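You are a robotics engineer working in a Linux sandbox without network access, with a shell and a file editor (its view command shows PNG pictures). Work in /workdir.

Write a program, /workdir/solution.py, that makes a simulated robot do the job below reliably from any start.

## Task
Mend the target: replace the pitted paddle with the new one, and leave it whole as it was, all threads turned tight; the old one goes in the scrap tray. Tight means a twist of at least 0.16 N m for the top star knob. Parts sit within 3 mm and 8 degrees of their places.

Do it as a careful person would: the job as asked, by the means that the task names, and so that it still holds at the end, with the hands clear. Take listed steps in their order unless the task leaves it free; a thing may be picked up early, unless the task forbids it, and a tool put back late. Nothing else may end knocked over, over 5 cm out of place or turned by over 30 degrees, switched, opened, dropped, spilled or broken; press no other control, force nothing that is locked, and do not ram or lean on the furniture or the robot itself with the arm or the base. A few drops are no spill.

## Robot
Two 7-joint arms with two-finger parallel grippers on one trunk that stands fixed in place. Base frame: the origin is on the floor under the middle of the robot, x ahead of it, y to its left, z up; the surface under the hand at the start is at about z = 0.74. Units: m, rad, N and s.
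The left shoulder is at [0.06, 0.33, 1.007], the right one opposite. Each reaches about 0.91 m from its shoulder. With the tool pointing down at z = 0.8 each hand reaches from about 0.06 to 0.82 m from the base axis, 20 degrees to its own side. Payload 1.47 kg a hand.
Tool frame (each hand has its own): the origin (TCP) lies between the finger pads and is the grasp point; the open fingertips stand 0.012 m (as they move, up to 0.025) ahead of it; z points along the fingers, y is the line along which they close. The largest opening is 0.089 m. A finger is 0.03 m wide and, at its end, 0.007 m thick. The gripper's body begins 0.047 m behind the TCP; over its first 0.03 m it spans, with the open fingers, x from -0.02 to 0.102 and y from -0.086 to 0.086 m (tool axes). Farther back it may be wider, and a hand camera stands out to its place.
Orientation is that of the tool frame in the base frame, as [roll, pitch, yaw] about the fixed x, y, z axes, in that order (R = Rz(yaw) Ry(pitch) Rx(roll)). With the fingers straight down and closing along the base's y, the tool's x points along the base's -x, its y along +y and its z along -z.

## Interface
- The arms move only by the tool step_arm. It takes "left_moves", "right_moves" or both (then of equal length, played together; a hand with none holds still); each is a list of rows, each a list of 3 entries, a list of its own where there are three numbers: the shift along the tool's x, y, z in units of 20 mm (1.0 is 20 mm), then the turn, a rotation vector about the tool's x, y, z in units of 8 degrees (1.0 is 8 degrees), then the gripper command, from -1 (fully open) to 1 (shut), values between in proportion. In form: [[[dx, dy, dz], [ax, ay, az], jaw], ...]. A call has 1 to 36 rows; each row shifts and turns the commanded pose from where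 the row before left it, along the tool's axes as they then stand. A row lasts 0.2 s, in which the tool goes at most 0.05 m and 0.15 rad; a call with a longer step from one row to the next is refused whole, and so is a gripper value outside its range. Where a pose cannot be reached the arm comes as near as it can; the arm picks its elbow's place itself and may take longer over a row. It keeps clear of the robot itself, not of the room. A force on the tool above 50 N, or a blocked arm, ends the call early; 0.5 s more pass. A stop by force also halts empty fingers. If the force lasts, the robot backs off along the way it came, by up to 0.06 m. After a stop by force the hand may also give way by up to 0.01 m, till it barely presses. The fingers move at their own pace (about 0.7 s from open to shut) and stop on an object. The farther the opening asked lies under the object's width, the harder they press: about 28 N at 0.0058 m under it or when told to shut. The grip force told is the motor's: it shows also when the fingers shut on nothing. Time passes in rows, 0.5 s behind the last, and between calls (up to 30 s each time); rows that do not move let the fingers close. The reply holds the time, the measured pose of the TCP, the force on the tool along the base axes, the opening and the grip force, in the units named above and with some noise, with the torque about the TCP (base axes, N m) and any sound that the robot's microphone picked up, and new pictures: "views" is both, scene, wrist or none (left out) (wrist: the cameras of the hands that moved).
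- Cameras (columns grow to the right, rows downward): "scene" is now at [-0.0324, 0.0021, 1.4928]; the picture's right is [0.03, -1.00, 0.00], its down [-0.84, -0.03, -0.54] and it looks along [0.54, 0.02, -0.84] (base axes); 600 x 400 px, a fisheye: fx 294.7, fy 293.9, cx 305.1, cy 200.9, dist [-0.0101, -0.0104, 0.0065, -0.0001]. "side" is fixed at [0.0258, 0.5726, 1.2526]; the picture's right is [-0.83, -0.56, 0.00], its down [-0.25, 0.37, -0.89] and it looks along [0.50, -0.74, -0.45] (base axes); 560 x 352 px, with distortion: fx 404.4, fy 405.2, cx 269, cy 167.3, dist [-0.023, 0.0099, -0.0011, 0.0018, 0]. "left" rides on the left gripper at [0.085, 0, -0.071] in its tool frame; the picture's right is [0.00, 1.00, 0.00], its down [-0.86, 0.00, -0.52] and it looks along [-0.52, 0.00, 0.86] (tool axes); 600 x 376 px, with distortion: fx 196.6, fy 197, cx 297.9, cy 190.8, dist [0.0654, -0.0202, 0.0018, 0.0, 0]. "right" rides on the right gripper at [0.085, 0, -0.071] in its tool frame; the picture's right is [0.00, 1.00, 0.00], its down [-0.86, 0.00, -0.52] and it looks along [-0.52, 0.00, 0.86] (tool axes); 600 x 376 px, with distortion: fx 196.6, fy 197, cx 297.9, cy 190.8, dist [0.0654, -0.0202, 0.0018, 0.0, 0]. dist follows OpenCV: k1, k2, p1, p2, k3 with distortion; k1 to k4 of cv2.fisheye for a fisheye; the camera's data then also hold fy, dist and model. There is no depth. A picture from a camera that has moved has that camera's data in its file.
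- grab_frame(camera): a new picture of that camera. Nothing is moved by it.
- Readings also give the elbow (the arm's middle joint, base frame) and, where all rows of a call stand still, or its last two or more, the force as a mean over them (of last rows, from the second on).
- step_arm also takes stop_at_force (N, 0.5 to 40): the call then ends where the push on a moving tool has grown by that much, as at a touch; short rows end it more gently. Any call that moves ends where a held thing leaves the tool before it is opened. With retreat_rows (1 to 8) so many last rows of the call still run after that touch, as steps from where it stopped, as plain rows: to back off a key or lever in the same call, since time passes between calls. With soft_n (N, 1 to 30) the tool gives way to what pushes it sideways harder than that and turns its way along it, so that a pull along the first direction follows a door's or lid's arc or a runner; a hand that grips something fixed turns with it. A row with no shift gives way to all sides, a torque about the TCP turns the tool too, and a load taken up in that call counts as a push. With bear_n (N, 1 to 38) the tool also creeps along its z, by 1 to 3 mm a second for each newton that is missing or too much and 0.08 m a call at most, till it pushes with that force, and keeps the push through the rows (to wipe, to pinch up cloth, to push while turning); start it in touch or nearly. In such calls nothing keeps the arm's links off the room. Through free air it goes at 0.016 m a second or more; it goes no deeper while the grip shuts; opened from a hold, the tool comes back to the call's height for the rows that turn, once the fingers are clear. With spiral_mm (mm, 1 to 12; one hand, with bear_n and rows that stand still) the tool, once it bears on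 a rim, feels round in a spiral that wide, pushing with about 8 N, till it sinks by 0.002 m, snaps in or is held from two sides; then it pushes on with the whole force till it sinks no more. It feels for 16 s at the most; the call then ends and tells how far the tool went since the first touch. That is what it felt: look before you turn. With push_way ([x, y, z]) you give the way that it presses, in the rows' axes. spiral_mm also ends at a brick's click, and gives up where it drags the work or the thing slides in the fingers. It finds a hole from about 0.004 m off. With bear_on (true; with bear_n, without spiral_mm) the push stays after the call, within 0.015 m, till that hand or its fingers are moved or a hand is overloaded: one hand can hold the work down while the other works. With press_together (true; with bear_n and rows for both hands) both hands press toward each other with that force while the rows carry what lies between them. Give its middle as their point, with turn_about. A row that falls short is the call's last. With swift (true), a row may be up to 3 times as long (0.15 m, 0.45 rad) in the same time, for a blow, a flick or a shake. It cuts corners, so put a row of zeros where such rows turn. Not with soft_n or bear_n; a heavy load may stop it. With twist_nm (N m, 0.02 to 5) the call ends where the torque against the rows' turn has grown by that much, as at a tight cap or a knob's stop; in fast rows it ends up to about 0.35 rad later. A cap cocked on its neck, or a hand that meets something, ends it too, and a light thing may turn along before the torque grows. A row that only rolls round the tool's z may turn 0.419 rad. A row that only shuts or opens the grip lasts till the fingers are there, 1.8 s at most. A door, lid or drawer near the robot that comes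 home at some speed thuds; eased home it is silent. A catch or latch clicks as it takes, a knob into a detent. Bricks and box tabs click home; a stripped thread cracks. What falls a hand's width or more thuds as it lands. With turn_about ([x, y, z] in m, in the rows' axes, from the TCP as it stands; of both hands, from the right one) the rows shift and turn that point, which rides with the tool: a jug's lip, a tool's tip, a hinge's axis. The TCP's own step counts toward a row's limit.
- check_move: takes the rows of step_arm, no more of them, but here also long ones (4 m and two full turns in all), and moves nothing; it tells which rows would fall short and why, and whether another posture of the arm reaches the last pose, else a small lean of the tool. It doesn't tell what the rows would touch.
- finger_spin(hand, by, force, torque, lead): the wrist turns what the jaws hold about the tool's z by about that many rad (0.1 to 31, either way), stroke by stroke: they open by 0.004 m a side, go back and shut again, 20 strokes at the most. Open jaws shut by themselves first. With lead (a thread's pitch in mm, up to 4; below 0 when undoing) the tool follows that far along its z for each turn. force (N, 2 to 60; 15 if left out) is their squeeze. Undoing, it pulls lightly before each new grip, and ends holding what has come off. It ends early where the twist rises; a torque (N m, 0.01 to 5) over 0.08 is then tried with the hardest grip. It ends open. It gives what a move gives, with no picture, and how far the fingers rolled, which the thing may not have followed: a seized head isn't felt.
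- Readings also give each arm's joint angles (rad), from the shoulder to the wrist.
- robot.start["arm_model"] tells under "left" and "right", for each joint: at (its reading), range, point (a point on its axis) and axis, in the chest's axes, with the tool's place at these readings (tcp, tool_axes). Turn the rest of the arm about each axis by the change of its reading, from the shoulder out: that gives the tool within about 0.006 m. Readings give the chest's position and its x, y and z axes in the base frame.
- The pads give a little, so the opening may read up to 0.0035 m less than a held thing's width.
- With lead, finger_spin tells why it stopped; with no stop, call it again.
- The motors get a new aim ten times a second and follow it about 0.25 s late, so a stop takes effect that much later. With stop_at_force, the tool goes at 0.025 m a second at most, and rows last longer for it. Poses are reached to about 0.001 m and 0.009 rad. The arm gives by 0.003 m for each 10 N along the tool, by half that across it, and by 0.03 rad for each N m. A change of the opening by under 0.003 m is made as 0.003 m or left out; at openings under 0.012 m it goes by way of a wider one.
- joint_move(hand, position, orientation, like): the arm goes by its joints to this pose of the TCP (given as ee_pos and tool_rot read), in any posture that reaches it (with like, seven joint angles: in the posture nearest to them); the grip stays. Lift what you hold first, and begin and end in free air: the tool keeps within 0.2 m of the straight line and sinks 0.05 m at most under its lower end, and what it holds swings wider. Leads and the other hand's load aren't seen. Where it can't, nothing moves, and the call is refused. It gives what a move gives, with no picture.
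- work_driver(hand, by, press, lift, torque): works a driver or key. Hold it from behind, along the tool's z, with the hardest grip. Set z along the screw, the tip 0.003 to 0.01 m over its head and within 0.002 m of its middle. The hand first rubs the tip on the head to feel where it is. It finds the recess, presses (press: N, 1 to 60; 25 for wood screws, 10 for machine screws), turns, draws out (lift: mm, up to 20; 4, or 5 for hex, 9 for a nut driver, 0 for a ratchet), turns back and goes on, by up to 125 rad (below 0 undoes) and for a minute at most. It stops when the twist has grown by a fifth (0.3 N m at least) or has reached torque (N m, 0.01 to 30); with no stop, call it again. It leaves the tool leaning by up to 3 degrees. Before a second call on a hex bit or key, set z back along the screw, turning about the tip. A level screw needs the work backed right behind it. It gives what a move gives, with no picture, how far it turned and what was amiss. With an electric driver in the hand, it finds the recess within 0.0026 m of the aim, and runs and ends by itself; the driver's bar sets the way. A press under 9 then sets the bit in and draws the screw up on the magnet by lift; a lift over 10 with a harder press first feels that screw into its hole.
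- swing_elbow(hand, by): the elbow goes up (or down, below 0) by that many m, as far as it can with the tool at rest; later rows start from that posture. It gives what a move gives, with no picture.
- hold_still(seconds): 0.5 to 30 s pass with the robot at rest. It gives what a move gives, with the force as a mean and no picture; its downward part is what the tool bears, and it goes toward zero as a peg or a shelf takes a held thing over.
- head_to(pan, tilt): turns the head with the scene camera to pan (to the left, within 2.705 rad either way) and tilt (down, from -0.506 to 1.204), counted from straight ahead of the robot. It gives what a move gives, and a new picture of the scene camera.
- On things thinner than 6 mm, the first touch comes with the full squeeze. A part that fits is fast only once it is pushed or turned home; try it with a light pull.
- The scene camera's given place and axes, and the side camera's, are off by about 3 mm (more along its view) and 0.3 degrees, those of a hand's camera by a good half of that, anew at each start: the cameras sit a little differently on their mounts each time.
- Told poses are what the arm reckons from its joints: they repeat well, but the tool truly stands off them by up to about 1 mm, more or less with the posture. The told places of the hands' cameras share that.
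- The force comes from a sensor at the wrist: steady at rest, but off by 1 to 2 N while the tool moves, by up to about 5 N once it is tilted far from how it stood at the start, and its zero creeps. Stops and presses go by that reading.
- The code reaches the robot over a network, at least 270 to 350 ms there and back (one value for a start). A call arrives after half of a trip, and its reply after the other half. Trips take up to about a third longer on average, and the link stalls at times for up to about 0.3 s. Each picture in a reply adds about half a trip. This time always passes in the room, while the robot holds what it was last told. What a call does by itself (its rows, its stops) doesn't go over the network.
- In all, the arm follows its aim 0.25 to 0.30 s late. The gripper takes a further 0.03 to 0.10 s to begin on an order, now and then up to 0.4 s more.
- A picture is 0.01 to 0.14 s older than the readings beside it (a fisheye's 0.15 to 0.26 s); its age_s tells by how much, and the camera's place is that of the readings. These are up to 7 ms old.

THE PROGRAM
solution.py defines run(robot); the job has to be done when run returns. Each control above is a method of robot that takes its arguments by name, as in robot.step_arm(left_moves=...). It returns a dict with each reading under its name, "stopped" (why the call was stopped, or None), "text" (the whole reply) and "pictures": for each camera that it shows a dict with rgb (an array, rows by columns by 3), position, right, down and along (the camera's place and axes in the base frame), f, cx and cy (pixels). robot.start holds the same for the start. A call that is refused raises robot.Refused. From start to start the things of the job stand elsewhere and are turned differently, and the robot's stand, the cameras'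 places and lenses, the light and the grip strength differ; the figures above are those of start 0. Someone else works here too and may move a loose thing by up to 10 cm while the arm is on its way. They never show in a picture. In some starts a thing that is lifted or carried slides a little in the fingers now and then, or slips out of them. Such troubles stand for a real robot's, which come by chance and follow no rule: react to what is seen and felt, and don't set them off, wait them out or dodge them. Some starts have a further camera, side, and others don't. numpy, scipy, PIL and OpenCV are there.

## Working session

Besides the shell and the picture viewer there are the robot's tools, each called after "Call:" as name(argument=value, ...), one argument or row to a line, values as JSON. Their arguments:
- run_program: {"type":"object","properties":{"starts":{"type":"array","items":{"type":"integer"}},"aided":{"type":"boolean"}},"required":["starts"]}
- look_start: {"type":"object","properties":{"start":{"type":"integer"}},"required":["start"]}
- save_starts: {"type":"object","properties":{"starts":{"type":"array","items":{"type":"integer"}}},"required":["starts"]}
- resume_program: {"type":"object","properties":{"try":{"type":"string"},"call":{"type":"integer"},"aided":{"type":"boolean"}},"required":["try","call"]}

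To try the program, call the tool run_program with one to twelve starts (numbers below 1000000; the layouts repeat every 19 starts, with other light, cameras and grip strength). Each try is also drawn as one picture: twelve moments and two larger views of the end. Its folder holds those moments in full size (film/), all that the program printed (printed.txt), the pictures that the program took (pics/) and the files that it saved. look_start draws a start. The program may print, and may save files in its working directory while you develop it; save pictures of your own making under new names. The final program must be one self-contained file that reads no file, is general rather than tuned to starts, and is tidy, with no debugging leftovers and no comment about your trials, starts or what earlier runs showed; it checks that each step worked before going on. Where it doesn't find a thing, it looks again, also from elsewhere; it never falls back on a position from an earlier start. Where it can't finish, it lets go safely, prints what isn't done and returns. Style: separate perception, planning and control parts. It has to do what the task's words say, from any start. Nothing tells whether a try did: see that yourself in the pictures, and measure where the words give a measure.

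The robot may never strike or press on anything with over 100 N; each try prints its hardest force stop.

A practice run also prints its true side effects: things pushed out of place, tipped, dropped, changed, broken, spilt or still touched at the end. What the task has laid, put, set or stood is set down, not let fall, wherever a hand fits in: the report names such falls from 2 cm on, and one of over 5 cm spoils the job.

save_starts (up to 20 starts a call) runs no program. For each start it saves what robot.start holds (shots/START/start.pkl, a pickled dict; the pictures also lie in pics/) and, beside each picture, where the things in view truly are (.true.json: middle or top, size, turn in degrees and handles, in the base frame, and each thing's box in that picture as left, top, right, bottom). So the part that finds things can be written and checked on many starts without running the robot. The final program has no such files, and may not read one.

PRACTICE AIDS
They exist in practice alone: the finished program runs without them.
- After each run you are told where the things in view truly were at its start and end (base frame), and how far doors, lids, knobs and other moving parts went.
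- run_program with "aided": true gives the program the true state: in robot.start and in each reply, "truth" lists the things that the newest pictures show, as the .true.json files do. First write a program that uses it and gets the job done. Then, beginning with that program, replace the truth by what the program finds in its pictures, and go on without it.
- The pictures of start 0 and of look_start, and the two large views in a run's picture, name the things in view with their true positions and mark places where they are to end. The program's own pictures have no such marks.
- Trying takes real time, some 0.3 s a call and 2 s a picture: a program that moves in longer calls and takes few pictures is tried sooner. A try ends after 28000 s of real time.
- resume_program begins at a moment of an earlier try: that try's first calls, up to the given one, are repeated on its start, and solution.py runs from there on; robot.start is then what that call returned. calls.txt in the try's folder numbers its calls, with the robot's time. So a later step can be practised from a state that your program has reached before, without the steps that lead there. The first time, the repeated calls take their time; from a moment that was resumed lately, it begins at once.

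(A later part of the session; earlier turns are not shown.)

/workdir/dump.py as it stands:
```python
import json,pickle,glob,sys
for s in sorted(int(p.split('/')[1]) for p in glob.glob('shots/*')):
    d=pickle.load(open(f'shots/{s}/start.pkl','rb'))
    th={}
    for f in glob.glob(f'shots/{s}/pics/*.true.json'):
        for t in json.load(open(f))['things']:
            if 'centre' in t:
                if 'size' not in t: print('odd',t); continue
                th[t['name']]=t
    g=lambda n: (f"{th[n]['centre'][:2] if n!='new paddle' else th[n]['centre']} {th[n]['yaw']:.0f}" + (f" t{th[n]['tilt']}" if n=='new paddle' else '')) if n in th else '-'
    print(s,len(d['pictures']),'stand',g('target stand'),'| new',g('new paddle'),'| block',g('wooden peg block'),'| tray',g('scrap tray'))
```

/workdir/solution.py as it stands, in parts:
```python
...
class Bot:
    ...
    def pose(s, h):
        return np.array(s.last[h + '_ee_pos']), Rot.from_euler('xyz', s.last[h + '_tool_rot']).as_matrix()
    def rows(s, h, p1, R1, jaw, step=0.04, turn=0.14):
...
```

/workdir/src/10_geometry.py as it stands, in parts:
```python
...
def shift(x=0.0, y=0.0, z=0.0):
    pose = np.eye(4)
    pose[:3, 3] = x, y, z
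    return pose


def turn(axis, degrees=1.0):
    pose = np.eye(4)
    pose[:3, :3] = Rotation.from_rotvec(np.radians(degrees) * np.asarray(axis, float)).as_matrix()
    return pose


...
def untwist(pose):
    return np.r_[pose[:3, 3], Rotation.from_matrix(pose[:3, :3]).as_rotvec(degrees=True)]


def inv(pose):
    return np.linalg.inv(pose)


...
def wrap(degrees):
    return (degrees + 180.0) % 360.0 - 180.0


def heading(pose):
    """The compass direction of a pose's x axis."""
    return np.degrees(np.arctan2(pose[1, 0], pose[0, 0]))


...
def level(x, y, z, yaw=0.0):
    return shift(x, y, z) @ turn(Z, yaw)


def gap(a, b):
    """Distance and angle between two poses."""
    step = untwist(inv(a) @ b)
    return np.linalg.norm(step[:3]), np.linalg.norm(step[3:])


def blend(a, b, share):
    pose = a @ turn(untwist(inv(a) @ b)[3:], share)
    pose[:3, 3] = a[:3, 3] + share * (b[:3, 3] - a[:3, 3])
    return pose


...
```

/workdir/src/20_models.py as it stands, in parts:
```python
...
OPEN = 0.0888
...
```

```bash
cd /workdir; cat dev/base.py dev/e4.py dev/pv.py dev/mont.py; python3 dump.py
```

```text
import numpy as np, cv2, time, pickle, os
from scipy.spatial.transform import Rotation as Rot
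np.set_printoptions(precision=4, suppress=True, linewidth=200)
DOWN = np.diag([-1., 1., -1.])
def rz(a): return Rot.from_euler('z', a, degrees=True).as_matrix()
def ry(a): return Rot.from_euler('y', a, degrees=True).as_matrix()
def rx(a): return Rot.from_euler('x', a, degrees=True).as_matrix()
CAM = np.array([0.085, 0, -0.071]); AL = np.array([-0.52, 0, 0.86]) / np.hypot(.52, .86)
class Bot:
    def __init__(s, robot):
        s.r = robot; s.last = robot.start
        s.jaw = {h: 1 - 2 * min(1, s.last[h + '_grip_width'] / 0.0888) for h in ('left', 'right')}
    def pose(s, h):
        return np.array(s.last[h + '_ee_pos']), Rot.from_euler('xyz', s.last[h + '_tool_rot']).as_matrix()
    def rows(s, h, p1, R1, jaw, step=0.04, turn=0.14):
        p, R = s.pose(h)
        rv = Rot.from_matrix(R.T @ R1).as_rotvec()
        n = max(1, int(np.ceil(max(np.linalg.norm(p1 - p) / step, np.linalg.norm(rv) / turn))))
        out = []
        for i in range(n):
            Ri = R @ Rot.from_rotvec(rv * i / n).as_matrix()
            out.append([list(Ri.T @ (p1 - p) / n / 0.02), list(np.degrees(rv / n) / 8), float(jaw)])
        return out
    def go(s, h, p1, R1=None, jaw=None, step=0.04, turn=0.14, say=True, pad=0, **kw):
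        if R1 is None: R1 = s.pose(h)[1]
        if jaw is not None: s.jaw[h] = jaw
        p1 = np.array(p1, float)
        rows = s.rows(h, p1, R1, s.jaw[h], step, turn) + [[[0,0,0],[0,0,0],s.jaw[h]]] * pad
        while rows:
            s.last = s.r.step_arm(**{h + '_moves': rows[:36]}, **kw); rows = rows[36:]
            if s.last['stopped']: break
        p, R = s.pose(h)
        if say: print('go', h, p, 'err', (p - p1) * 1000, np.degrees(Rot.from_matrix(R @ R1.T).as_rotvec()).round(2), 'F', s.last[h + '_contact_force'], 'w', s.last[h + '_grip_width'], s.last['stopped'], 't', s.last['time_s'])
        return s.last
    def grip(s, h, width, **kw):
        s.jaw[h] = 1 - 2 * width / 0.0888
        s.last = s.r.step_arm(**{h + '_moves': [[[0,0,0],[0,0,0],s.jaw[h]]]}, **kw)
        print('grip', h, width, s.last[h + '_grip_width'], s.last[h + '_gripper_force'], s.last[h + '_contact_force'], s.last[h + '_ft_torque'], s.last['stopped'])
        return s.last
    def look(s, h, target, dist, R, **kw):
        p = np.array(target) - R @ (CAM + AL * dist)
        return s.go(h, p, R, views='wrist', **kw)
def thing(rep, name):
    for t in rep['truth']['things'] if isinstance(rep['truth'], dict) else rep['truth']:
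        if t['name'] == name and 'centre' in t: return t
def J(w): return 1 - 2 * w / 0.0888
def yaw_of(b, h='right'):
    p, R = b.pose(h)
    psi = np.degrees(np.arctan2(-R[1, 0], -R[0, 0]))
    j7 = np.degrees(b.last[h + '_joint angles'][6])
    want = (30 - 180 - j7) if h == 'right' else (-30 + 180 + j7)
    return psi + 360 * np.round((want - psi) / 360)
def goy(b, h, p1, psi, R1=None, **kw):
    if R1 is None: R1 = rz(psi) @ DOWN
    p, R = b.pose(h); now = yaw_of(b, h)
    n = int(abs(psi - now) // 150)
    for i in range(1, n + 1):
        f = i / (n + 1)
        b.go(h, p + f * (np.array(p1) - p), rz(now + f * (psi - now)) @ DOWN, say=False)
    return b.go(h, p1, R1, **kw)
LOG = []
def snap(b, cam, tag):
    r = b.r.grab_frame(camera=cam)
    LOG.append(dict(tag=tag, cam=cam, **{k: v for k, v in r.items() if k != 'text'}, state={k: v for k, v in b.last.items() if k not in ('pictures', 'truth', 'text', 'arm_model')}))
    pickle.dump(LOG, open('log.pkl', 'wb'))
    return r
def run(robot):
    b = Bot(robot); t0 = time.time()
    known = {}
    def note(r):
        for t in r['truth']:
            if 'centre' in t and 'yaw' in t:
                old = known.get(t['name'])
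                if old and 'sleeve' not in t['name'] and t['name'] != 'new paddle' and np.linalg.norm(np.subtract(old['centre'], t['centre'])) > 0.003: print('MOVED', t['name'], old['centre'], t['centre'], b.last['time_s'])
                known[t['name']] = t
    def sn(cam, tag):
        r = snap(b, cam, tag); note(r); return r
    note(robot.start)
    b.go('left', [0.30, 0.30, 1.10], rz(45) @ DOWN, say=False)
    b.go('right', [0.33, -0.38, 1.10], rz(-45) @ DOWN, say=False)
    r = robot.head_to(pan=-0.2, tilt=0.95)
    sn('scene', 'survey'); sn('left', 'survey'); sn('right', 'survey')
    b.go('right', [0.46, -0.2, 1.08], rz(-90) @ ry(15) @ DOWN, say=False); sn('right', 'survey2')
    S = np.array(known['target stand']['centre']); sy = known['target stand']['yaw']
    for psi in (-10, -100, -190):
        goy(b, 'right', [S[0], S[1], 0.975], psi, say=False); sn('right', 'stand')
    def hub():
        t = known['new paddle']; d = rz(t['yaw'])[:, 0]; c = np.array(t['centre']); h = c - 0.0405 * d
        h[2] = 0.75 if t['tilt'] > 45 else c[2] - 0.005 if t['tilt'] > 5.5 else c[2] + 0.003
        return h, t
    h, t = hub(); print('new', t)
    psi = t['yaw'] - 180
    while psi > -15: psi -= 360
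    if psi < -290: psi += 180
    side = psi + 90 if psi < -150 else psi - 90
    goy(b, 'right', [h[0], h[1], 0.99], side, say=False); sn('right', 'new_far')
    print('new', known['new paddle'], b.last['time_s'])
    goy(b, 'right', [h[0], h[1], 0.99], psi, say=False, jaw=J(0.04))
    h, t = hub(); print('new', t)
    b.go('right', h + [0, 0, 0.075], rz(psi) @ DOWN, stop_at_force=None) if False else b.go('right', h + [0, 0, 0.075], rz(psi) @ DOWN, say=False)
    sn('right', 'new_near')
    h2, t = hub(); print('new', t, b.last['time_s'])
    if np.linalg.norm(h2 - h) > 0.003:
        print('NEW MOVED'); return
    b.go('right', h + [0, 0, 0.021], rz(psi) @ DOWN, step=0.005, stop_at_force=4)
    b.grip('right', 0.0)
    def inhand(tag):
        r = sn('right', tag); p, R = b.pose('right'); t = known['new paddle']
        print('  inhand', tag, (R.T @ (np.array(t['centre']) - p) * 1000).round(1), round((t['yaw'] - yaw_of(b)) % 360, 1), t['tilt'], 'w', b.last['right_grip_width'], b.last['right_gripper_force'], 'F', b.last['right_contact_force'], b.last['right_ft_torque'], b.last['stopped'], b.last['time_s'])
    inhand('held')
    b.go('right', [h[0], h[1], 0.99], rz(psi) @ DOWN, step=0.03, say=False); inhand('held')
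    goy(b, 'right', [S[0], S[1], 1.0], psi, say=False, step=0.03); inhand('held')
    b.go('right', [h[0], h[1], 0.99], rz(psi) @ DOWN, step=0.03, say=False); inhand('held')
    print('real', time.time() - t0)
import pickle, glob, json, sys, os
from PIL import Image
ns = {}
for f in sorted(glob.glob('/workdir/src/*.py')):
    exec(compile(open(f).read(), f, 'exec'), globals())
np.set_printoptions(precision=3, suppress=True, linewidth=200)
def tool_of(st, h):
    T = np.eye(4); T[:3, :3] = Rotation.from_euler('xyz', st[h + '_tool_rot']).as_matrix(); T[:3, 3] = st[h + '_ee_pos']; return T
def old_log(d):
    out = []
    for e in pickle.load(open(d + '/log.pkl', 'rb')):
        c = e['cam']; st = e['state']
        v = View(e['pictures'][c], tool=tool_of(st, c), width=st[c + '_grip_width']) if c != 'scene' else View(e['pictures'][c])
        v.tag = e['tag']; v.cam = c; v.truth = {t['name']: t for t in e['truth'] if 'centre' in t}; out.append(v)
    return out
def file_view(p):
    d = json.load(open(p + '.json')); d['rgb'] = np.array(Image.open(p + '.png').convert('RGB')); return View(d)
def draw(view, bodies, crop=None, sc=4, found=False, pad=12):
    E = [Edges(view, s, p, bodies, 2) for s, p in bodies]
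    px = np.vstack([view.project(carry(p, e.local)) for e, (s, p) in zip(E, bodies)])
    if crop is None:
        crop = np.r_[np.maximum(px.min(0) - pad, 0), px.max(0) + pad].astype(int)
    x0, y0, x1, y1 = crop
    im = cv2.resize(view.rgb[y0:y1, x0:x1].astype(np.uint8), None, fx=sc, fy=sc, interpolation=cv2.INTER_CUBIC)
    for q in px:
        c = ((q - (x0, y0) + 0.5) * sc - 0.5)
        cv2.circle(im, (int(round(c[0])), int(round(c[1]))), 1, (0, 255, 0), -1)
    return im
def sheet(ims, cols, name='/workdir/pics/m.png'):
    w = max(i.shape[1] for i in ims); h = max(i.shape[0] for i in ims)
    W = np.zeros((h * ((len(ims) + cols - 1) // cols), w * min(cols, len(ims)), 3), np.uint8)
    for k, i in enumerate(ims): W[(k // cols) * h:(k // cols) * h + i.shape[0], (k % cols) * w:(k % cols) * w + i.shape[1]] = i
    Image.fromarray(W).save(name); print(W.shape)
def solve(views, scene, x0, sigma, spans, eps=None, verbose=False):
    """scene(x, view) -> (bodies, camera); generic fit, bodies flagged by third entry"""
    x = np.array(x0, float); sigma = np.array(sigma, float); x0 = x.copy()
    eps = np.minimum(sigma * 1e-2, 1e-2)
    for span in spans:
        H = np.diag(1 / sigma ** 2); g = (x - x0) / sigma ** 2; allE = []
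        for v in views:
            bodies, cam = scene(x, v)
            moved = [scene(x + eps * e, v) for e in np.eye(len(x))]
            occ = [b[:2] for b in bodies]
            for i, (s, p, use) in enumerate(bodies):
                if not use: continue
                E = Edges(v, s, p, occ, span, cam)
                if not len(E.local): continue
                r = E.misfit(v, p, cam); w = E.weight(span) / 1.0 ** 2
                J = np.array([(E.misfit(v, b[i][1], c) - r) for b, c in moved]).T / eps
                H += J.T @ (J * w[:, None]); g += J.T @ (r * w); allE.append((v, i, E))
        x = x - np.linalg.solve(H, g)
    return x, np.sqrt(np.diag(np.linalg.inv(H))), allE
import sys
from PIL import Image, ImageDraw
# usage: mont.py cols scale file[:x0,y0,x1,y1] ...
cols=int(sys.argv[1]); sc=float(sys.argv[2]); ims=[]
for a in sys.argv[3:]:
    f,_,c=a.partition(':'); im=Image.open(f).convert('RGB')
    if c: im=im.crop(tuple(map(int,c.split(','))))
    im=im.resize((int(im.width*sc),int(im.height*sc)),Image.LANCZOS)
    ImageDraw.Draw(im).text((2,2),f.split('/')[-1][:-4],fill=(255,255,0)); ims.append(im)
w=max(i.width for i in ims); h=max(i.height for i in ims)
W=Image.new('RGB',(w*min(cols,len(ims)),h*((len(ims)+cols-1)//cols)))
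for k,i in enumerate(ims): W.paste(i,((k%cols)*w,(k//cols)*h))
W.save('/workdir/pics/m.png'); print(W.size)
0 4 stand [0.546, -0.087] -110 | new [0.398, -0.357, 0.746] 168 t90 | block [0.442, -0.272] -97 | tray [0.485, 0.14] -90
1 4 stand [0.392, -0.056] -19 | new [0.284, -0.213, 0.756] -28 t93 | block [0.383, -0.225] -94 | tray [0.385, 0.19] -90
2 4 stand [0.454, -0.076] -98 | new [0.278, -0.196, 0.759] -65 t7 | block [0.402, -0.288] -80 | tray [0.435, 0.14] -90
3 4 stand [0.478, -0.062] -51 | new [0.257, -0.282, 0.773] -141 t7 | block [0.34, -0.273] -101 | tray [0.385, 0.14] -90
4 4 stand [0.395, -0.177] -94 | new [0.576, -0.223, 0.759] -43 t7 | block [0.44, -0.37] -90 | tray [0.435, 0.04] -90
5 4 stand [0.621, -0.07] -98 | new [0.453, -0.145, 0.759] 136 t7 | block - | tray [0.485, 0.14] -90
6 4 stand [0.474, -0.197] -100 | new [0.437, -0.456, 0.746] -12 t90 | block [0.504, -0.391] -101 | tray [0.435, 0.04] -90
7 4 stand [0.372, -0.078] -105 | new [0.262, -0.24, 0.759] -100 t7 | block [0.39, -0.27] -90 | tray [0.385, 0.14] -90
8 4 stand [0.478, -0.116] -94 | new [0.61, -0.265, 0.759] -34 t7 | block - | tray -
9 4 stand [0.488, -0.082] -72 | new [0.443, -0.276, 0.773] 179 t7 | block [0.42, -0.284] -106 | tray [0.435, 0.14] -90
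10 4 stand [0.628, -0.038] -87 | new [0.487, -0.199, 0.765] 147 t4 | block [0.558, -0.235] -75 | tray -
11 4 stand [0.622, -0.082] -98 | new [0.478, -0.295, 0.765] -166 t4 | block [0.615, -0.288] -103 | tray [0.535, 0.14] -90
12 4 stand [0.532, -0.103] -55 | new [0.453, -0.315, 0.773] -105 t7 | block [0.51, -0.311] -90 | tray [0.535, 0.14] -90
13 4 stand [0.467, -0.065] -131 | new [0.656, -0.154, 0.759] -52 t7 | block - | tray -
odd {'name': 'mailer left inner wall', 'centre': [0.33, -0.708, 0.741], 'handles': [[0.33, -0.688, 0.741]], 'moves': 'turns', 'axis': [1.0, 0.0, 0.0], 'pivot': [0.33, -0.737, 0.741], 'now': 0.0, 'shut_open': [90.0, 0.0], 'box': [396, 325, 468, 356]}
odd {'name': 'mailer left inner wall', 'centre': [0.33, -0.708, 0.741], 'handles': [[0.33, -0.688, 0.741]], 'moves': 'turns', 'axis': [1.0, 0.0, 0.0], 'pivot': [0.33, -0.737, 0.741], 'now': 0.0, 'shut_open': [90.0, 0.0], 'box': [396, 221, 426, 246]}
odd {'name': 'mailer left inner wall', 'centre': [0.33, -0.708, 0.741], 'handles': [[0.33, -0.688, 0.741]], 'moves': 'turns', 'axis': [1.0, 0.0, 0.0], 'pivot': [0.33, -0.737, 0.741], 'now': 0.0, 'shut_open': [90.0, 0.0], 'box': [132, 62, 184, 125]}
odd {'name': 'mailer left inner wall', 'centre': [0.33, -0.708, 0.741], 'handles': [[0.33, -0.688, 0.741]], 'moves': 'turns', 'axis': [1.0, 0.0, 0.0], 'pivot': [0.33, -0.737, 0.741], 'now': 0.0, 'shut_open': [90.0, 0.0], 'box': [-21, 86, 32, 136]}
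14 4 stand [0.475, -0.221] -96 | new [0.315, -0.508, 0.746] -159 t90 | block [0.398, -0.424] -92 | tray [0.385, -0.01] -90
15 4 stand [0.581, -0.154] -96 | new [0.524, -0.026, 0.759] -9 t7 | block - | tray [0.535, 0.09] -90
16 4 stand [0.559, -0.15] -98 | new [0.405, -0.349, 0.755] 104 t90 | block [0.399, -0.32] -84 | tray [0.435, 0.09] -90
17 4 stand [0.47, -0.083] -70 | new [0.332, -0.106, 0.759] 151 t7 | block [0.39, -0.27] -90 | tray [0.385, 0.14] -90
18 4 stand [0.392, -0.096] -113 | new [0.51, -0.321, 0.773] -43 t7 | block - | tray [0.435, 0.14] -90
```

View /workdir/start0/pics/000_scene.png

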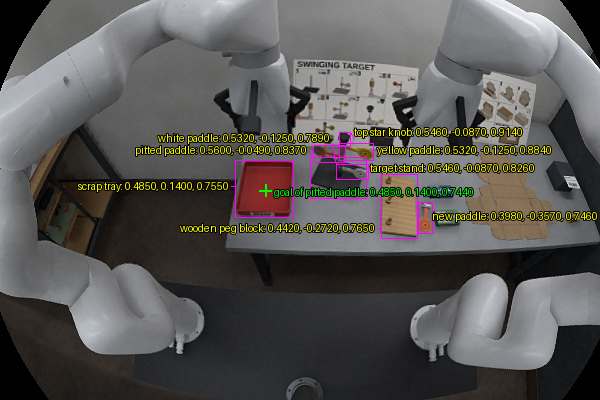

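```bash
cd /workdir; ls runs/005_start12/pics | head -30; python3 dev/mont.py 3 0.9 $(ls runs/005_start12/pics/*.png | head -9)
```

```text
000_left.json
000_left.png
000_right.json
000_right.png
000_scene.json
000_scene.png
000_side.json
000_side.png
003_scene.json
003_scene.png
004_scene.json
004_scene.png
005_left.json
005_left.png
006_right.json
006_right.png
008_right.json
008_right.png
011_right.json
011_right.png
013_right.json
013_right.png
016_right.json
016_right.png
018_right.json
018_right.png
022_right.json
022_right.png
026_right.json
026_right.png
(1620, 1080)
```

View /workdir/pics/m.png

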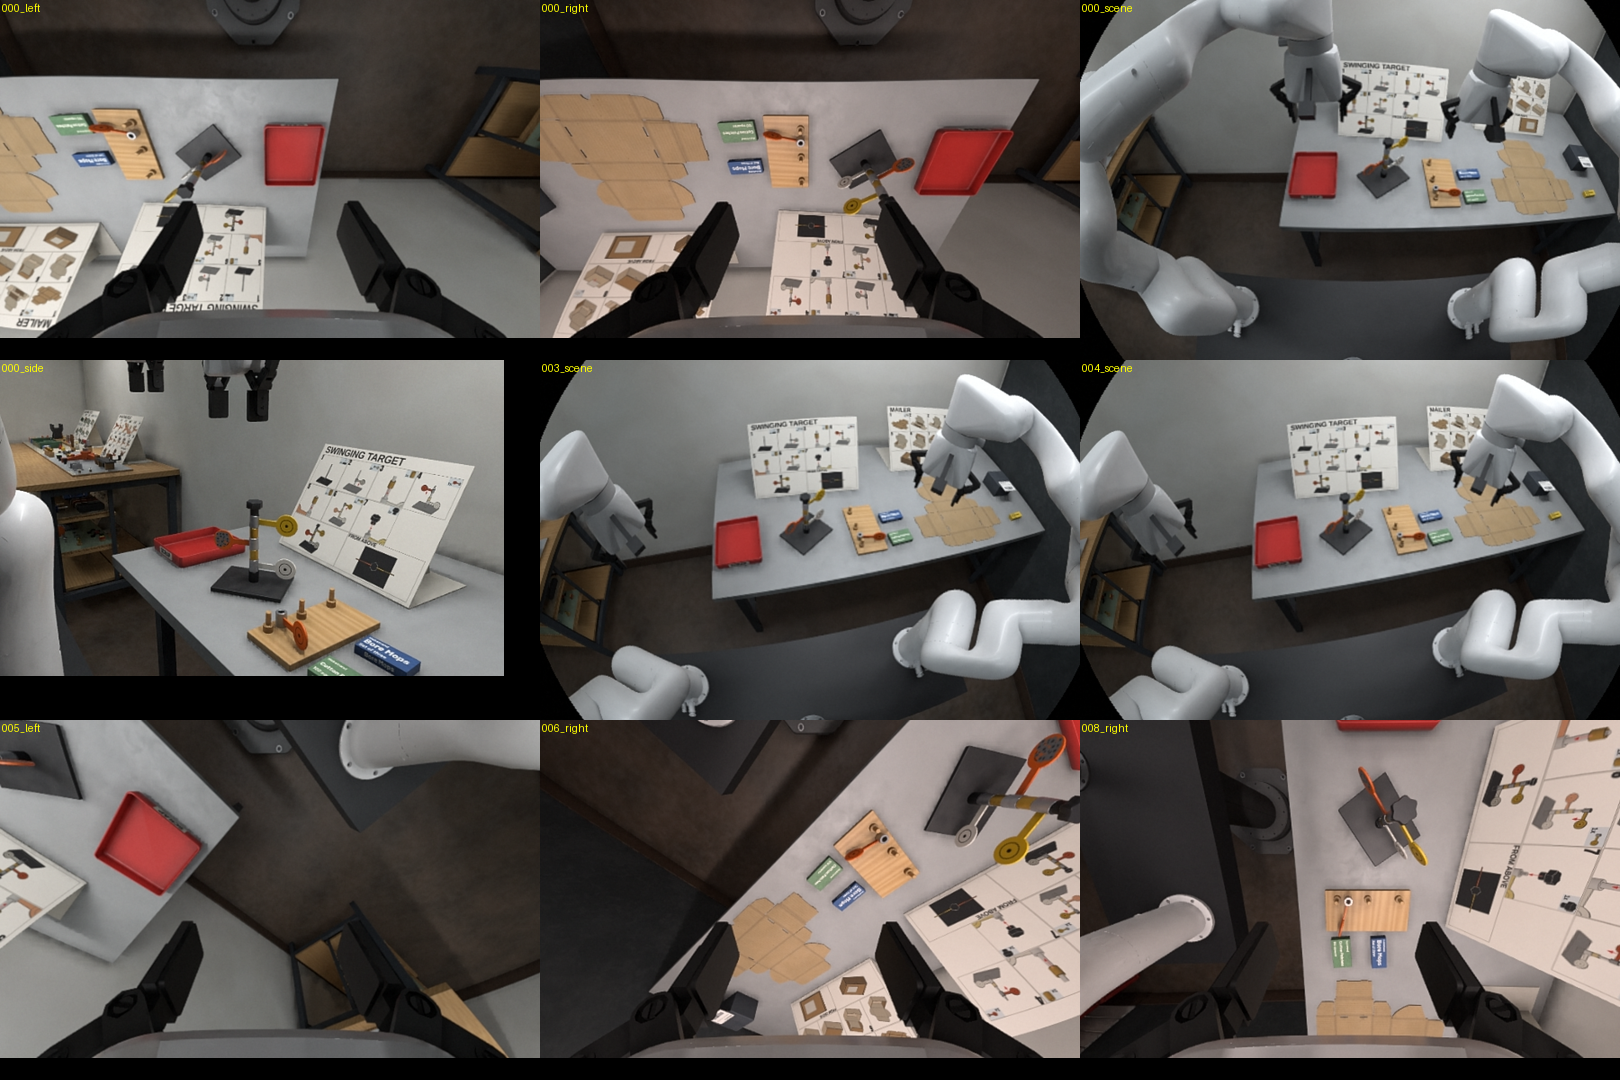

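```bash
cd /workdir; cat dev/e3.py; tail -12 runs/004_start0/calls.txt | cut -c1-220; grep -n "turn about" -r runs/*/printed.txt | head -3 | cut -c1-300; python3 - <<'E'
import pickle
s=pickle.load(open('shots/0/start.pkl','rb'))
import numpy as np
np.set_printoptions(precision=3,suppress=True)
print(s['arm_model']['right'])
E
```

```text
def short(rep):
    keep = [l for l in rep['text'].split('\n') if not l.startswith(('left_', 'right_', 'chest', 'head', 'truth'))]
    print('   |', ' / '.join(keep)[:600])
def tr(rep, *names):
    print('   T', [(t['name'], t['centre'], t['yaw'], t['tilt']) for t in rep['truth'] if 'centre' in t and 'yaw' in t and any(n in t['name'] for n in names)])
def J(w): return 1 - 2 * w / 0.0888
def run(robot):
    b = Bot(robot)
    b.last = robot.hold_still(seconds=0.5)
    b.jaw['right'] = 1.0
    p, R = b.pose('right')
    b.go('right', p + [0, 0, 0.03], R, step=0.01, views='wrist')
    tr(b.last, 'knob')
    b.go('left', [0.45, 0.15, 1.0], rz(45) @ DOWN)
    b.look('left', [0.546, -0.087, 0.93], 0.19, rz(-45) @ ry(-59) @ DOWN)
    b.go('right', [0.50, -0.18, 1.0], DOWN)
    b.look('left', [0.546, -0.087, 0.905], 0.085, rz(-20) @ ry(-35) @ DOWN) if False else None
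    b.go('left', [0.40, 0.12, 1.0], rz(-45) @ ry(-30) @ DOWN)
    b.go('left', [0.35, 0.3, 1.1], DOWN)
    b.go('right', [0.40, -0.15, 0.95], DOWN)
    b.go('right', [0.40, -0.15, 0.80], DOWN, views='wrist')
    b.go('right', [0.40, -0.15, 0.755], DOWN, stop_at_force=2.0, step=0.002, views='wrist')
    tr(b.last, 'knob')
    b.grip('right', 0.05, views='wrist')
    tr(b.last, 'knob')
    b.go('right', [0.40, -0.15, 0.81], DOWN, views='wrist')
    tr(b.last, 'knob')
    b.go('right', [0.45, -0.12, 0.97], DOWN, jaw=-1)
    b.go('right', [0.555, -0.09, 0.95], rz(-20) @ ry(-10) @ DOWN)
    b.go('right', [0.57, -0.096, 0.915], rz(-20) @ ry(-20) @ DOWN, views='wrist') if False else None
    b.go('right', [0.57, -0.096, 0.945], rz(-20) @ DOWN, views='wrist')
    b.go('right', [0.52, -0.078, 0.945], rz(-20) @ ry(-30) @ DOWN, views='wrist')
    b.go('right', [0.54, -0.087, 0.94], rz(-110) @ DOWN, views='wrist')
30 248.7 s step_arm
31 250.9 s step_arm
32 252.4 s step_arm
33 254.0 s step_arm
34 257.9 s step_arm
35 259.3 s step_arm
36 260.5 s step_arm
37 262.5 s step_arm
38 263.9 s step_arm
39 265.2 s step_arm
40 266.9 s step_arm
41 270.4 s step_arm
runs/002_start0/printed.txt:20:left joints allow a turn about the tool's z of: [1.571, -6.283]
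runs/002_start0/printed.txt:57:right joints allow a turn about the tool's z of: [6.283, -1.745]
runs/003_start0/printed.txt:4:   | time_s: 11.7 / right joints allow a turn about the tool's z of: [6.283, -0.349] / stopped in row 21 (right hand): the force on the tool changed by as much as was asked; the commanded pose now lies on the row's line, as far along as the tool got
{'at': [1.12644, -0.66131, -0.43127, 2.03488, -0.26162, 1.71845, -2.40314], 'range': [[-3.05433, 3.05433], [-2.02458, 2.05949], [-3.05433, 3.05433], [-0.05236, 3.15905], [-3.05433, 3.05433], [-1.65806, 3.10669], [-3.05433, 3.05433]], 'point': [[0.06, -0.33, 0.0], [0.06, -0.33, 0.0], [-0.0173, -0.4925, 0.2312], [0.0187, -0.4679, 0.2605], [0.2746, -0.2619, 0.3844], [0.2746, -0.2619, 0.3844], [0.3306, -0.2107, 0.2873]], 'axis': [[0.0, 0.0, 1.0], [-0.9029, 0.4299, 0.0], [-0.264, -0.5545, 0.7892], [-0.6784, 0.6884, 0.2567], [0.7313, 0.6663, 0.1456], [-0.6736, 0.7391, 0.0009], [-0.0017, -0.0004, -1.0]], 'slides': [False, False, False, False, False, False, False], 'tcp': [0.3304, -0.2108, 0.1375], 'tool_axes': [[-1.0, -0.0006, 0.0018], [-0.0006, 1.0, -0.0004], [-0.0017, -0.0004, -1.0]]}
```

```bash
cd /workdir; cat > dev/b2.py <<'E'
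import pickle, time
np.set_printoptions(precision=4, suppress=True, linewidth=200)
DOWN = turn(Y, 180)
def down(p, yaw): return level(*p, yaw) @ DOWN
def JAW(w): return float(np.clip(1 - 2 * w / OPEN, -1, 1))
LOG = []
class Arm:
    def __init__(s, robot, side):
        s.r, s.side = robot, side; s.take(robot.start); s.aim = s.pose.copy()
        s.jaw = 1.0 if s.squeeze > 10 else JAW(s.width)
    def take(s, rep):
        h = s.side; s.rep = rep
        s.pose = shift(*rep[h + '_ee_pos']); s.pose[:3, :3] = Rotation.from_euler('xyz', rep[h + '_tool_rot']).as_matrix()
        s.width = rep[h + '_grip_width']; s.squeeze = rep[h + '_gripper_force']
        s.force = np.array(rep.get(h + '_mean force', rep[h + '_contact_force'])); s.torque = np.array(rep[h + '_ft_torque']); s.q = np.array(rep[h + '_joint angles'])
        s.stopped = rep.get('stopped'); s.t = rep['time_s']
    def yaw(s):
        psi = heading(s.pose @ DOWN); j7 = np.degrees(s.q[6])
        want = (30 - 180 - j7) if s.side == 'right' else (-30 + 180 + j7)
        return want + wrap(psi - want)
    def say(s, tag):
        e = s.pose[:3, 3] - s.aim[:3, 3]; r = Rotation.from_matrix(s.pose[:3, :3] @ s.aim[:3, :3].T).as_rotvec(degrees=True)
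        print(f'{s.t:6.1f} {tag:10s}', s.pose[:3, 3], f'{s.yaw():.1f}', 'e', (e * 1000).round(1), r.round(2), 'F', s.force.round(1), s.torque.round(3), 'w', s.width, s.squeeze, (s.stopped or '')[:110])
    def play(s, poses, tag=None, jaws=None, **kw):
        for k in range(0, len(poses), 36):
            part = poses[k:k + 36]; rows = []; a = s.aim
            for i, p in enumerate(part):
                d = untwist(inv(a) @ p); a = p
                if jaws is not None: s.jaw = jaws[k + i]
                rows.append([list(d[:3] / 0.02), list(d[3:] / 8), s.jaw])
            first = s.aim
            s.take(s.r.step_arm(**{s.side + '_moves': rows}, **kw)); s.aim = a
            if 'bear_n' in kw or 'soft_n' in kw: s.aim = s.pose.copy()
            elif s.stopped:
                if "row's line" in s.stopped:
                    d = a[:3, 3] - first[:3, 3]
                    s.aim = blend(first, a, float((s.pose[:3, 3] - first[:3, 3]) @ d / max(d @ d, 1e-12)))
                else: s.aim = s.pose.copy()
            if s.stopped: break
        if tag: s.say(tag)
    def go(s, T, tag=None, step=0.04, rot=8.0, pad=0, **kw):
        d, a = gap(s.aim, T); n = max(1, int(np.ceil(max(d / step, a / rot))))
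        s.play([blend(s.aim, T, (i + 1) / n) for i in range(n)] + [T] * pad, tag, **kw)
    def goy(s, p, psi, tag=None, **kw):
        now = s.yaw(); now += wrap(heading(s.aim @ DOWN) - now); p0 = s.aim[:3, 3]; p = np.array(p)
        n = max(1, int(np.ceil(max(np.linalg.norm(p - p0) / 0.04, abs(psi - now) / 8))))
        s.play([down(p0 + (p - p0) * (i + 1) / n, now + (psi - now) * (i + 1) / n) for i in range(n)], tag, **kw)
    def settle(s, T, tag=None, n=2):
        for i in range(n):
            d, a = gap(s.pose, T)
            if d < 0.00015 and a < 0.1: break
            s.play([s.aim @ inv(s.pose) @ T], tag)
    def dz(s, dz, tag=None, **kw): s.go(shift(z=dz) @ s.aim, tag, **kw)
    def grip(s, w, tag=None):
        s.jaw = JAW(w); s.play([s.aim], tag)
    def still(s, tag=None, n=3): s.play([s.aim] * n, tag)
    def snap(s, tag, *names, cam=None):
        cam = cam or s.side
        r = s.r.grab_frame(camera=cam)
        LOG.append(dict(tag=tag, cam=cam, **{k: v for k, v in r.items() if k != 'text'}, state={k: v for k, v in s.rep.items() if k not in ('pictures', 'truth', 'text', 'arm_model')}))
        pickle.dump(LOG, open('log.pkl', 'wb'))
        T = [t for t in r.get('truth', []) if 'centre' in t and 'yaw' in t]
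        if names: print('       T', tag, [(t['name'][:8], t['centre'], t['yaw'], t['tilt']) for t in T if any(n in t['name'] for n in names)])
        return T
    def text(s):
        print('   |', ' / '.join(l for l in s.rep['text'].split('\n') if not l.startswith(('left_', 'right_', 'chest', 'head', 'truth', 'time', 'left j', 'right j')))[:500])
def thing(T, name): return next(t for t in T if t['name'] == name)
E
cat > dev/e5.py <<'E'
def run(robot):
    R = Arm(robot, 'right'); S = np.array([0.546, -0.087]); sy = -110
    R.grip(0.04); R.dz(0.04)
    T = down([*S, 0.96], sy); R.goy([*S, 0.96], sy, 'above')
    for i in range(2): R.still('still')
    R.settle(T, 'settle', 4)
    for d in (0.0002, 0.0002, 0.0002, -0.0002, -0.0002, -0.0002): R.go(shift(x=d) @ R.aim, 'small')
    R.settle(T, 'settle', 2)
    R.snap('post', 'stand', 'paddle', 'sleeve')
    # yellow
    R.go(down([*S, 0.885 + 0.013], sy), 'yellow', step=0.01, stop_at_force=4); R.settle(down([*S, 0.898], sy), 'settle')
    R.snap('yellow_open', 'yellow'); R.grip(0, 'grip'); R.still('still'); R.snap('yellow_grip', 'yellow')
    R.dz(0.02, 'lift', step=0.005, stop_at_force=6); R.dz(0.04, 'lift', step=0.005, stop_at_force=6); R.snap('yellow_up', 'yellow', 'post')
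    P = [0.64, -0.2]
    R.goy([*P, 0.96], sy); R.go(down([*P, 0.785], sy)); R.still('still'); R.dz(-0.03, 'touch', step=0.002, stop_at_force=2); R.snap('yellow_down', 'yellow')
    R.grip(0.04, 'open'); R.snap('yellow_free', 'yellow'); R.dz(0.05); R.snap('yellow_left', 'yellow')
    # sleeve
    R.go(down([*P, 0.96], sy)); R.goy([*S, 0.96], sy); R.go(down([*S, 0.861 + 0.016], sy), 'sleeve', step=0.01, stop_at_force=4)
    R.snap('sleeve_open', 'sleeve'); R.grip(0, 'grip'); R.still('still'); R.snap('sleeve_grip', 'sleeve')
    R.dz(0.085, 'lift', step=0.005, stop_at_force=6); R.snap('sleeve_up', 'sleeve')
    P = [0.47, -0.17]
    R.goy([*P, 0.96], sy); R.go(down([*P, 0.785], sy)); R.still('still'); R.dz(-0.03, 'touch', step=0.002, stop_at_force=2); R.snap('sleeve_down', 'sleeve')
    R.grip(0.04, 'open'); R.dz(0.05); R.snap('sleeve_left', 'sleeve')
    # pitted by the hub
    R.go(down([*P, 0.96], sy)); R.goy([*S, 0.96], sy); R.go(down([*S, 0.875], sy), 'pitted', step=0.01, stop_at_force=4)
    R.dz(-0.02, 'palm', step=0.002, stop_at_force=2); R.snap('palm', 'pitted'); R.dz(0.0015, 'back'); R.grip(0, 'grip'); R.still('still'); R.snap('pitted_grip', 'pitted')
    R.dz(0.03, 'lift', step=0.005, stop_at_force=6); R.dz(0.07, 'lift', step=0.005, stop_at_force=6); R.snap('pitted_up', 'pitted')
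E
cat src/10_geometry.py src/20_models.py dev/b2.py dev/e5.py > solution.py
```

```text
(no output)
```

Call:
resume_program(
  try="004_start0",
  call=41,
  aided=true,
)

```text
start 0: the program ran to its end; ended at 366 s after 66 calls; force stops 0; side effects: tree worn is still touched; picture: runs/006_start0/film.png
truly, at the start (base frame, m): target stand middle [0.546, -0.087, 0.826], turned -110.0 degrees; white paddle middle [0.532, -0.125, 0.789], turned -110.0 degrees; brass sleeve middle [0.546, -0.087, 0.813], turned -110.0 degrees; new paddle middle [0.398, -0.357, 0.746], turned 168.0 degrees; brass sleeve middle [0.546, -0.086, 0.861], turned -110.0 degrees; yellow paddle middle [0.532, -0.125, 0.884], turned -110.0 degrees; top star knob middle [0.546, -0.087, 0.914], turned -110.0 degrees; pitted paddle middle [0.56, -0.049, 0.837], turned 70.0 degrees; scrap tray top [0.485, 0.14, 0.744], turned -90.0 degrees; scrap tray middle [0.485, 0.14, 0.755], turned -90.0 degrees; wooden peg block middle [0.442, -0.272, 0.765], turned -97.0 degrees
truly, at the end (base frame, m): target stand middle [0.546, -0.087, 0.826], turned -110.0 degrees; white paddle middle [0.532, -0.125, 0.788], turned -110.0 degrees; brass sleeve middle [0.546, -0.087, 0.813], turned -110.0 degrees; new paddle middle [0.398, -0.357, 0.746], turned 168.0 degrees; brass sleeve middle [0.47, -0.17, 0.751], turned -109.0 degrees; yellow paddle middle [0.626, -0.237, 0.759], turned -110.0 degrees; top star knob middle [0.399, -0.15, 0.754], turned -17.0 degrees; pitted paddle middle [0.559, -0.049, 0.936], turned 70.0 degrees; scrap tray top [0.485, 0.14, 0.744], turned -90.0 degrees; target leaflet middle [0.77, -0.142, 0.873], turned -90.0 degrees; wooden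 peg block middle [0.442, -0.272, 0.765], turned -97.0 degrees; scrap tray middle [0.485, 0.14, 0.755], turned -90.0 degrees; mop box middle [0.495, -0.43, 0.748], turned -86.0 degrees; patch pack middle [0.395, -0.43, 0.749], turned -86.0 degrees
truly, parts that move: mailer left inner wall turns from 90 (shut) to 0 (open) degrees: 0 at the start, 0 to 0 on the way, 0 at the end; mailer left wall top turns from 90 (shut) to 0 (open) degrees: 0 at the start, 0 to 0 on the way, 0 at the end
0.23 -0.1 ] F [ 0.3 -0.3  0.2] [ 0.01 -0.04  0.01] w 0.0179 27.8 
       T sleeve_grip [('brass sl', [0.546, -0.087, 0.813], -110.0, 1), ('brass sl', [0.546, -0.087, 0.862], -110.0, 3)]
 331.4 lift       [ 0.5453 -0.0865  0.9622] -110.1 e [-0.7  0.5  0.2] [ 0.04 -0.23 -0.1 ] F [ 0.1  0.1 -0.6] [-0.01  0.03  0.01] w 0.0179 27.9 
       T sleeve_up [('brass sl', [0.546, -0.087, 0.813], -110.0, 1), ('brass sl', [0.545, -0.087, 0.947], -110.0, 2)]
 338.1 still      [ 0.4701 -0.1695  0.785 ] -110.1 e [0.1 0.5 0. ] [ 0.04 -0.23 -0.1 ] F [-0.2  0.1 -0.4] [ 0.02 -0.03  0.02] w 0.0179 27.8 
 341.3 touch      [ 0.4704 -0.1695  0.7672] -110.1 e [0.4 0.5 0. ] [ 0.04 -0.23 -0.1 ] F [0.2 0.  0. ] [0.   0.02 0.02] w 0.0179 27.8 stopped in row 12 (right hand): the force on the tool changed by as much as was asked; the commanded pose now 
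       T sleeve_down [('brass sl', [0.546, -0.087, 0.813], -110.0, 1), ('brass sl', [0.47, -0.17, 0.751], -110.0, 2)]
 343.1 open       [ 0.4704 -0.1695  0.7672] -110.1 e [0.4 0.5 0. ] [ 0.04 -0.23 -0.1 ] F [0.1 0.  0.2] [-0.02  0.04  0.02] w 0.04 0.0 
       T sleeve_left [('brass sl', [0.546, -0.087, 0.813], -110.0, 1), ('brass sl', [0.47, -0.17, 0.751], -109.0, 0)]
 352.1 pitted     [ 0.5458 -0.0868  0.8757] -110.2 e [-0.2  0.2  0.7] [ 0.06 -0.18 -0.21] F [-0.3 -0.1  0.6] [ 0.02 -0.04  0.02] w 0.04 0.1 
 354.6 palm       [ 0.5464 -0.0867  0.865 ] -110.1 e [0.4 0.3 0. ] [ 0.04 -0.23 -0.1 ] F [-0.4  0.1  0.2] [-0.02 -0.02  0.02] w 0.04 0.0 stopped in row 8 (right hand): the force on the tool changed by as much as was asked; the commanded pose now l
       T palm [('pitted p', [0.559, -0.049, 0.836], 70.0, 3)]
 356.1 back       [ 0.5462 -0.0867  0.8659] -110.1 e [ 0.2  0.3 -0.6] [ 0.04 -0.23 -0.1 ] F [ 0.   0.4 -0.1] [-0.05  0.02  0.02] w 0.04 0.1 
 358.0 grip       [ 0.5462 -0.0867  0.8659] -110.1 e [ 0.2  0.3 -0.6] [ 0.04 -0.23 -0.1 ] F [-0.1  0.2  0.1] [-0.03  0.02  0.01] w 0.02 27.9 
 359.4 still      [ 0.5462 -0.0867  0.8659] -110.1 e [ 0.2  0.3 -0.6] [ 0.04 -0.23 -0.1 ] F [-0.4  0.3  0.2] [-0.08  0.02  0.01] w 0.02 27.7 
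       T pitted_grip [('pitted p', [0.56, -0.049, 0.836], 70.0, 2)]
 362.1 lift       [ 0.5459 -0.0866  0.8964] -110.1 e [-0.1  0.4 -0.1] [ 0.04 -0.23 -0.1 ] F [-0.2  0.1 -0.7] [-0.03 -0.04  0.01] w 0.02 28.3 
 365.8 lift       [ 0.5456 -0.0868  0.9668] -110.1 e [-0.4  0.2  0.3] [ 0.04 -0.23 -0.1 ] F [-0.2  0.2 -1. ] [-0.05 -0.01  0.01] w 0.02 28.0 
       T pitted_up [('pitted p', [0.559, -0.049, 0.936], 70.0, 2)]
```

```bash
cd /workdir; head -36 runs/006_start0/printed.txt | cut -c1-190; ls runs/006_start0/pics/*.png | tr '\n' ' '
```

```text
 274.3 above      [ 0.546  -0.0869  0.9604] -109.9 e [0.  0.1 0.4] [ 0.24 -0.18  0.07] F [-0.5 -0.2  0.1] [ 0.03 -0.08  0.01] w 0.04 0.1 
 275.8 still      [ 0.5455 -0.0867  0.9599] -109.9 e [-0.5  0.3 -0.1] [ 0.24 -0.18  0.07] F [-0.4 -0.1  0.1] [ 0.   -0.06  0.01] w 0.04 0.1 
 277.3 still      [ 0.5456 -0.0868  0.9598] -109.9 e [-0.4  0.2 -0.2] [ 0.24 -0.18  0.07] F [-0.4 -0.1  0. ] [ 0.04 -0.07  0.01] w 0.04 0.0 
 278.3 settle     [ 0.5456 -0.0868  0.9599] -109.9 e [-0.8  0.4 -0.3] [ 0.48 -0.37  0.15] F [-0.4  0.1  0.2] [-0.01 -0.06  0.01] w 0.04 0.0 
 279.4 settle     [ 0.5461 -0.0873  0.9598] -110.4 e [-0.7  0.1 -0.5] [ 0.17 -0.04 -0.24] F [-0.2  0.2  0.3] [-0.02 -0.02  0.  ] w 0.0396 0.0 
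 280.4 settle     [ 0.5454 -0.0877  0.9597] -109.9 e [-1.3 -0.6 -0.8] [ 0.35 -0.2  -0.11] F [-0.4 -0.2  0.1] [ 0.03 -0.05  0.  ] w 0.04 0.2 
 281.4 settle     [ 0.5468 -0.0862  0.9598] -109.9 e [-0.5  0.2 -1. ] [ 0.05  0.13 -0.04] F [-0.1  0.3  0.2] [-0.04 -0.02  0.01] w 0.04 0.1 
 282.5 small      [ 0.5466 -0.0863  0.96  ] -109.9 e [-0.9  0.1 -0.8] [ 0.05  0.13 -0.04] F [ 0.1  0.7 -0.1] [-0.1   0.02  0.02] w 0.04 0.0 
 283.6 small      [ 0.5466 -0.0863  0.96  ] -109.9 e [-1.1  0.1 -0.8] [ 0.05  0.13 -0.04] F [0.1 0.2 0.2] [-0.03  0.01  0.01] w 0.04 0.0 
 284.6 small      [ 0.5466 -0.0863  0.96  ] -109.9 e [-1.3  0.1 -0.8] [ 0.05  0.13 -0.04] F [-0.2  0.5 -0.2] [-0.07 -0.02  0.01] w 0.04 0.1 
 285.7 small      [ 0.5466 -0.0863  0.96  ] -109.9 e [-1.1  0.1 -0.8] [ 0.05  0.13 -0.04] F [0.  0.2 0.2] [-0.03 -0.01  0.01] w 0.04 0.1 
 286.8 small      [ 0.5466 -0.0863  0.96  ] -109.9 e [-0.9  0.1 -0.8] [ 0.05  0.13 -0.04] F [-0.2  0.2  0.3] [-0.03 -0.03  0.01] w 0.04 0.0 
 287.8 small      [ 0.5466 -0.0863  0.96  ] -109.9 e [-0.7  0.1 -0.8] [ 0.05  0.13 -0.04] F [ 0.1  0.3 -0.1] [-0.04  0.01  0.01] w 0.04 0.1 
 288.9 settle     [ 0.5462 -0.0874  0.961 ] -109.9 e [-0.5 -0.3  0.2] [ 0.29 -0.05  0.09] F [-0.1  0.1  0.3] [-0.01 -0.01  0.01] w 0.04 0.0 
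 289.9 settle     [ 0.5451 -0.0862  0.9595] -109.8 e [-1.4  0.5 -0.3] [-0.04 -0.28  0.28] F [-0.1  0.5  0. ] [-0.05 -0.01  0.  ] w 0.04 0.0 
       T post [('target s', [0.546, -0.087, 0.826], -110.0, 0), ('white pa', [0.532, -0.125, 0.789], -110.0, 0), ('brass sl', [0.546, -0.087, 0.813], -110.0, 0), ('new padd', [0.398, -0.357,
 293.7 yellow     [ 0.5452 -0.0866  0.898 ] -109.9 e [-0.8  0.4  0. ] [ 0.17 -0.03  0.13] F [-0.1 -0.1 -0.2] [ 0.01 -0.01  0.02] w 0.04 0.1 
 294.8 settle     [ 0.5463 -0.0879  0.8982] -109.9 e [-0.5 -0.5  0.2] [ 0.3  -0.17  0.26] F [-0.3 -0.3  0.2] [ 0.05 -0.04  0.01] w 0.04 0.0 
 295.9 settle     [ 0.5464 -0.0864  0.8978] -110.4 e [-0.1  0.1  0. ] [-0.08 -0.37 -0.12] F [-0.3  0.   0.3] [ 0.01 -0.04  0.01] w 0.04 0.0 
       T yellow_open [('yellow p', [0.532, -0.125, 0.884], -110.0, 3)]
 297.6 grip       [ 0.5462 -0.0862  0.8978] -110.4 e [-0.3  0.3  0. ] [ 0.02 -0.29 -0.12] F [-0.1  0.   0.1] [-0.02 -0.03  0.01] w 0.02 27.8 
 299.1 still      [ 0.5462 -0.0862  0.8978] -110.4 e [-0.3  0.3  0. ] [ 0.02 -0.29 -0.12] F [ 0.  -0.1  0.2] [ 0.01 -0.01  0.01] w 0.02 27.8 
       T yellow_grip [('yellow p', [0.532, -0.125, 0.884], -110.0, 2)]
 301.4 lift       [ 0.5458 -0.0863  0.9175] -110.4 e [-0.7  0.2 -0.3] [ 0.02 -0.29 -0.12] F [-0.2 -0.1 -0.8] [ 0.04 -0.04  0.01] w 0.02 27.7 
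 304.0 lift       [ 0.5454 -0.0858  0.9575] -110.4 e [-1.1  0.7 -0.3] [ 0.11  0.12 -0.13] F [-0.2  0.2 -1.3] [-0.01 -0.03  0.01] w 0.02 27.6 
       T yellow_up [('yellow p', [0.532, -0.124, 0.943], -110.0, 2)]
 309.5 still      [ 0.6392 -0.1987  0.7843] -110.1 e [-0.8  1.3 -0.7] [ 0.04 -0.23 -0.1 ] F [-0.2  0.  -1.1] [ 0.04 -0.09  0.02] w 0.02 27.5 
 311.6 touch      [ 0.6395 -0.1989  0.7779] -110.1 e [-0.5  1.1  0. ] [-0.07 -0.19 -0.1 ] F [ 0.   0.  -0.8] [-0.01  0.01  0.02] w 0.02 27.7 stopped in row 6 (right hand): the force on the t
       T yellow_down [('yellow p', [0.626, -0.237, 0.764], -109.0, 2)]
 313.5 open       [ 0.6395 -0.1988  0.778 ] -110.1 e [-0.5  1.2  0.1] [ 0.04 -0.23 -0.1 ] F [ 0.1 -0.2 -0.3] [0.02 0.02 0.02] w 0.0404 0.0 
       T yellow_free [('yellow p', [0.626, -0.237, 0.759], -110.0, 7)]
       T yellow_left [('yellow p', [0.626, -0.237, 0.759], -110.0, 7)]
 323.3 sleeve     [ 0.5457 -0.0865  0.877 ] -110.2 e [-0.3  0.5  0. ] [ 0.04 -0.23 -0.21] F [-0.2  0.1  0.3] [-0.01 -0.02  0.02] w 0.0404 0.2 
       T sleeve_open [('brass sl', [0.546, -0.087, 0.813], -110.0, 1), ('brass sl', [0.546, -0.087, 0.862], -110.0, 2)]
 325.2 grip       [ 0.5458 -0.0865  0.8773] -110.1 e [-0.2  0.5  0.3] [ 0.04 -0.23 -0.1 ] F [ 0.2 -0.1  0.1] [0.04 0.01 0.02] w 0.0179 28.0 
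 326.6 still      [ 0.5458 -0.0865  0.8773] -110.1 e [-0.2  0.5  0.3] [ 0.04 -0.23 -0.1 ] F [ 0.3 -0.3  0.2] [ 0.01 -0.04  0.01] w 0.0179 27.8 
runs/006_start0/pics/056_right.png runs/006_start0/pics/075_right.png runs/006_start0/pics/080_right.png runs/006_start0/pics/083_right.png runs/006_start0/pics/086_right.png runs/006_start0/pics/092_right.png runs/006_start0/pics/094_right.png runs/006_start0/pics/096_right.png runs/006_start0/pics/100_right.png runs/006_start0/pics/104_right.png runs/006_start0/pics/106_right.png runs/006_start0/pics/111_right.png runs/006_start0/pics/115_right.png runs/006_start0/pics/120_right.png runs/006_start0/pics/124_right.png runs/006_start0/pics/128_right.png 
```

```bash
cd /workdir; tail -2 runs/006_start0/calls.txt; cat > dev/e6.py <<'E'
def run(robot):
    R = Arm(robot, 'right'); S = np.array([0.5462, -0.0869]); sy = -110
    R.jaw = 1.0
    for dx, dy in [(0,0),(1,0),(-1,0),(0,1),(0,-1),(2,0),(-2,0),(0,2),(0,-2)]:
        p = S + np.array([dx, dy]) / 1000
        R.go(down([*p, 0.975], sy)); R.go(down([*p, 0.958], sy), step=0.006)
        a = R.pose[:3, 3].copy()
        R.dz(-0.014, step=0.002, stop_at_force=3)
        print(dx, dy, ((a[:2] - S) * 1000).round(1), ((R.pose[:2, 3] - S) * 1000).round(1), 'z', R.pose[2, 3], 'F', R.force, R.torque, bool(R.stopped))
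        R.go(down([*p, 0.96], sy), step=0.005)
    R.snap('after', 'pitted', 'stand')
    for dx, dy in [(2,0),(0,-2),(-2.5,1.5)]:
        p = S + np.array([dx, dy]) / 1000
        R.go(down([*p, 0.975], sy)); R.go(down([*p, 0.958], sy), step=0.006)
        R.dz(-0.014, 'touch', step=0.002, stop_at_force=3)
        R.play([R.aim] * 5, 'spiral', bear_n=4, spiral_mm=4); R.text()
        R.snap('spiral', 'pitted', 'stand')
        R.go(shift(z=0.965 - R.aim[2, 3]) @ R.aim, 'up', step=0.005)
E
cat src/10_geometry.py src/20_models.py dev/b2.py dev/e6.py > solution.py
```

```text
106 365.8 s step_arm
107 366.1 s grab_frame
```

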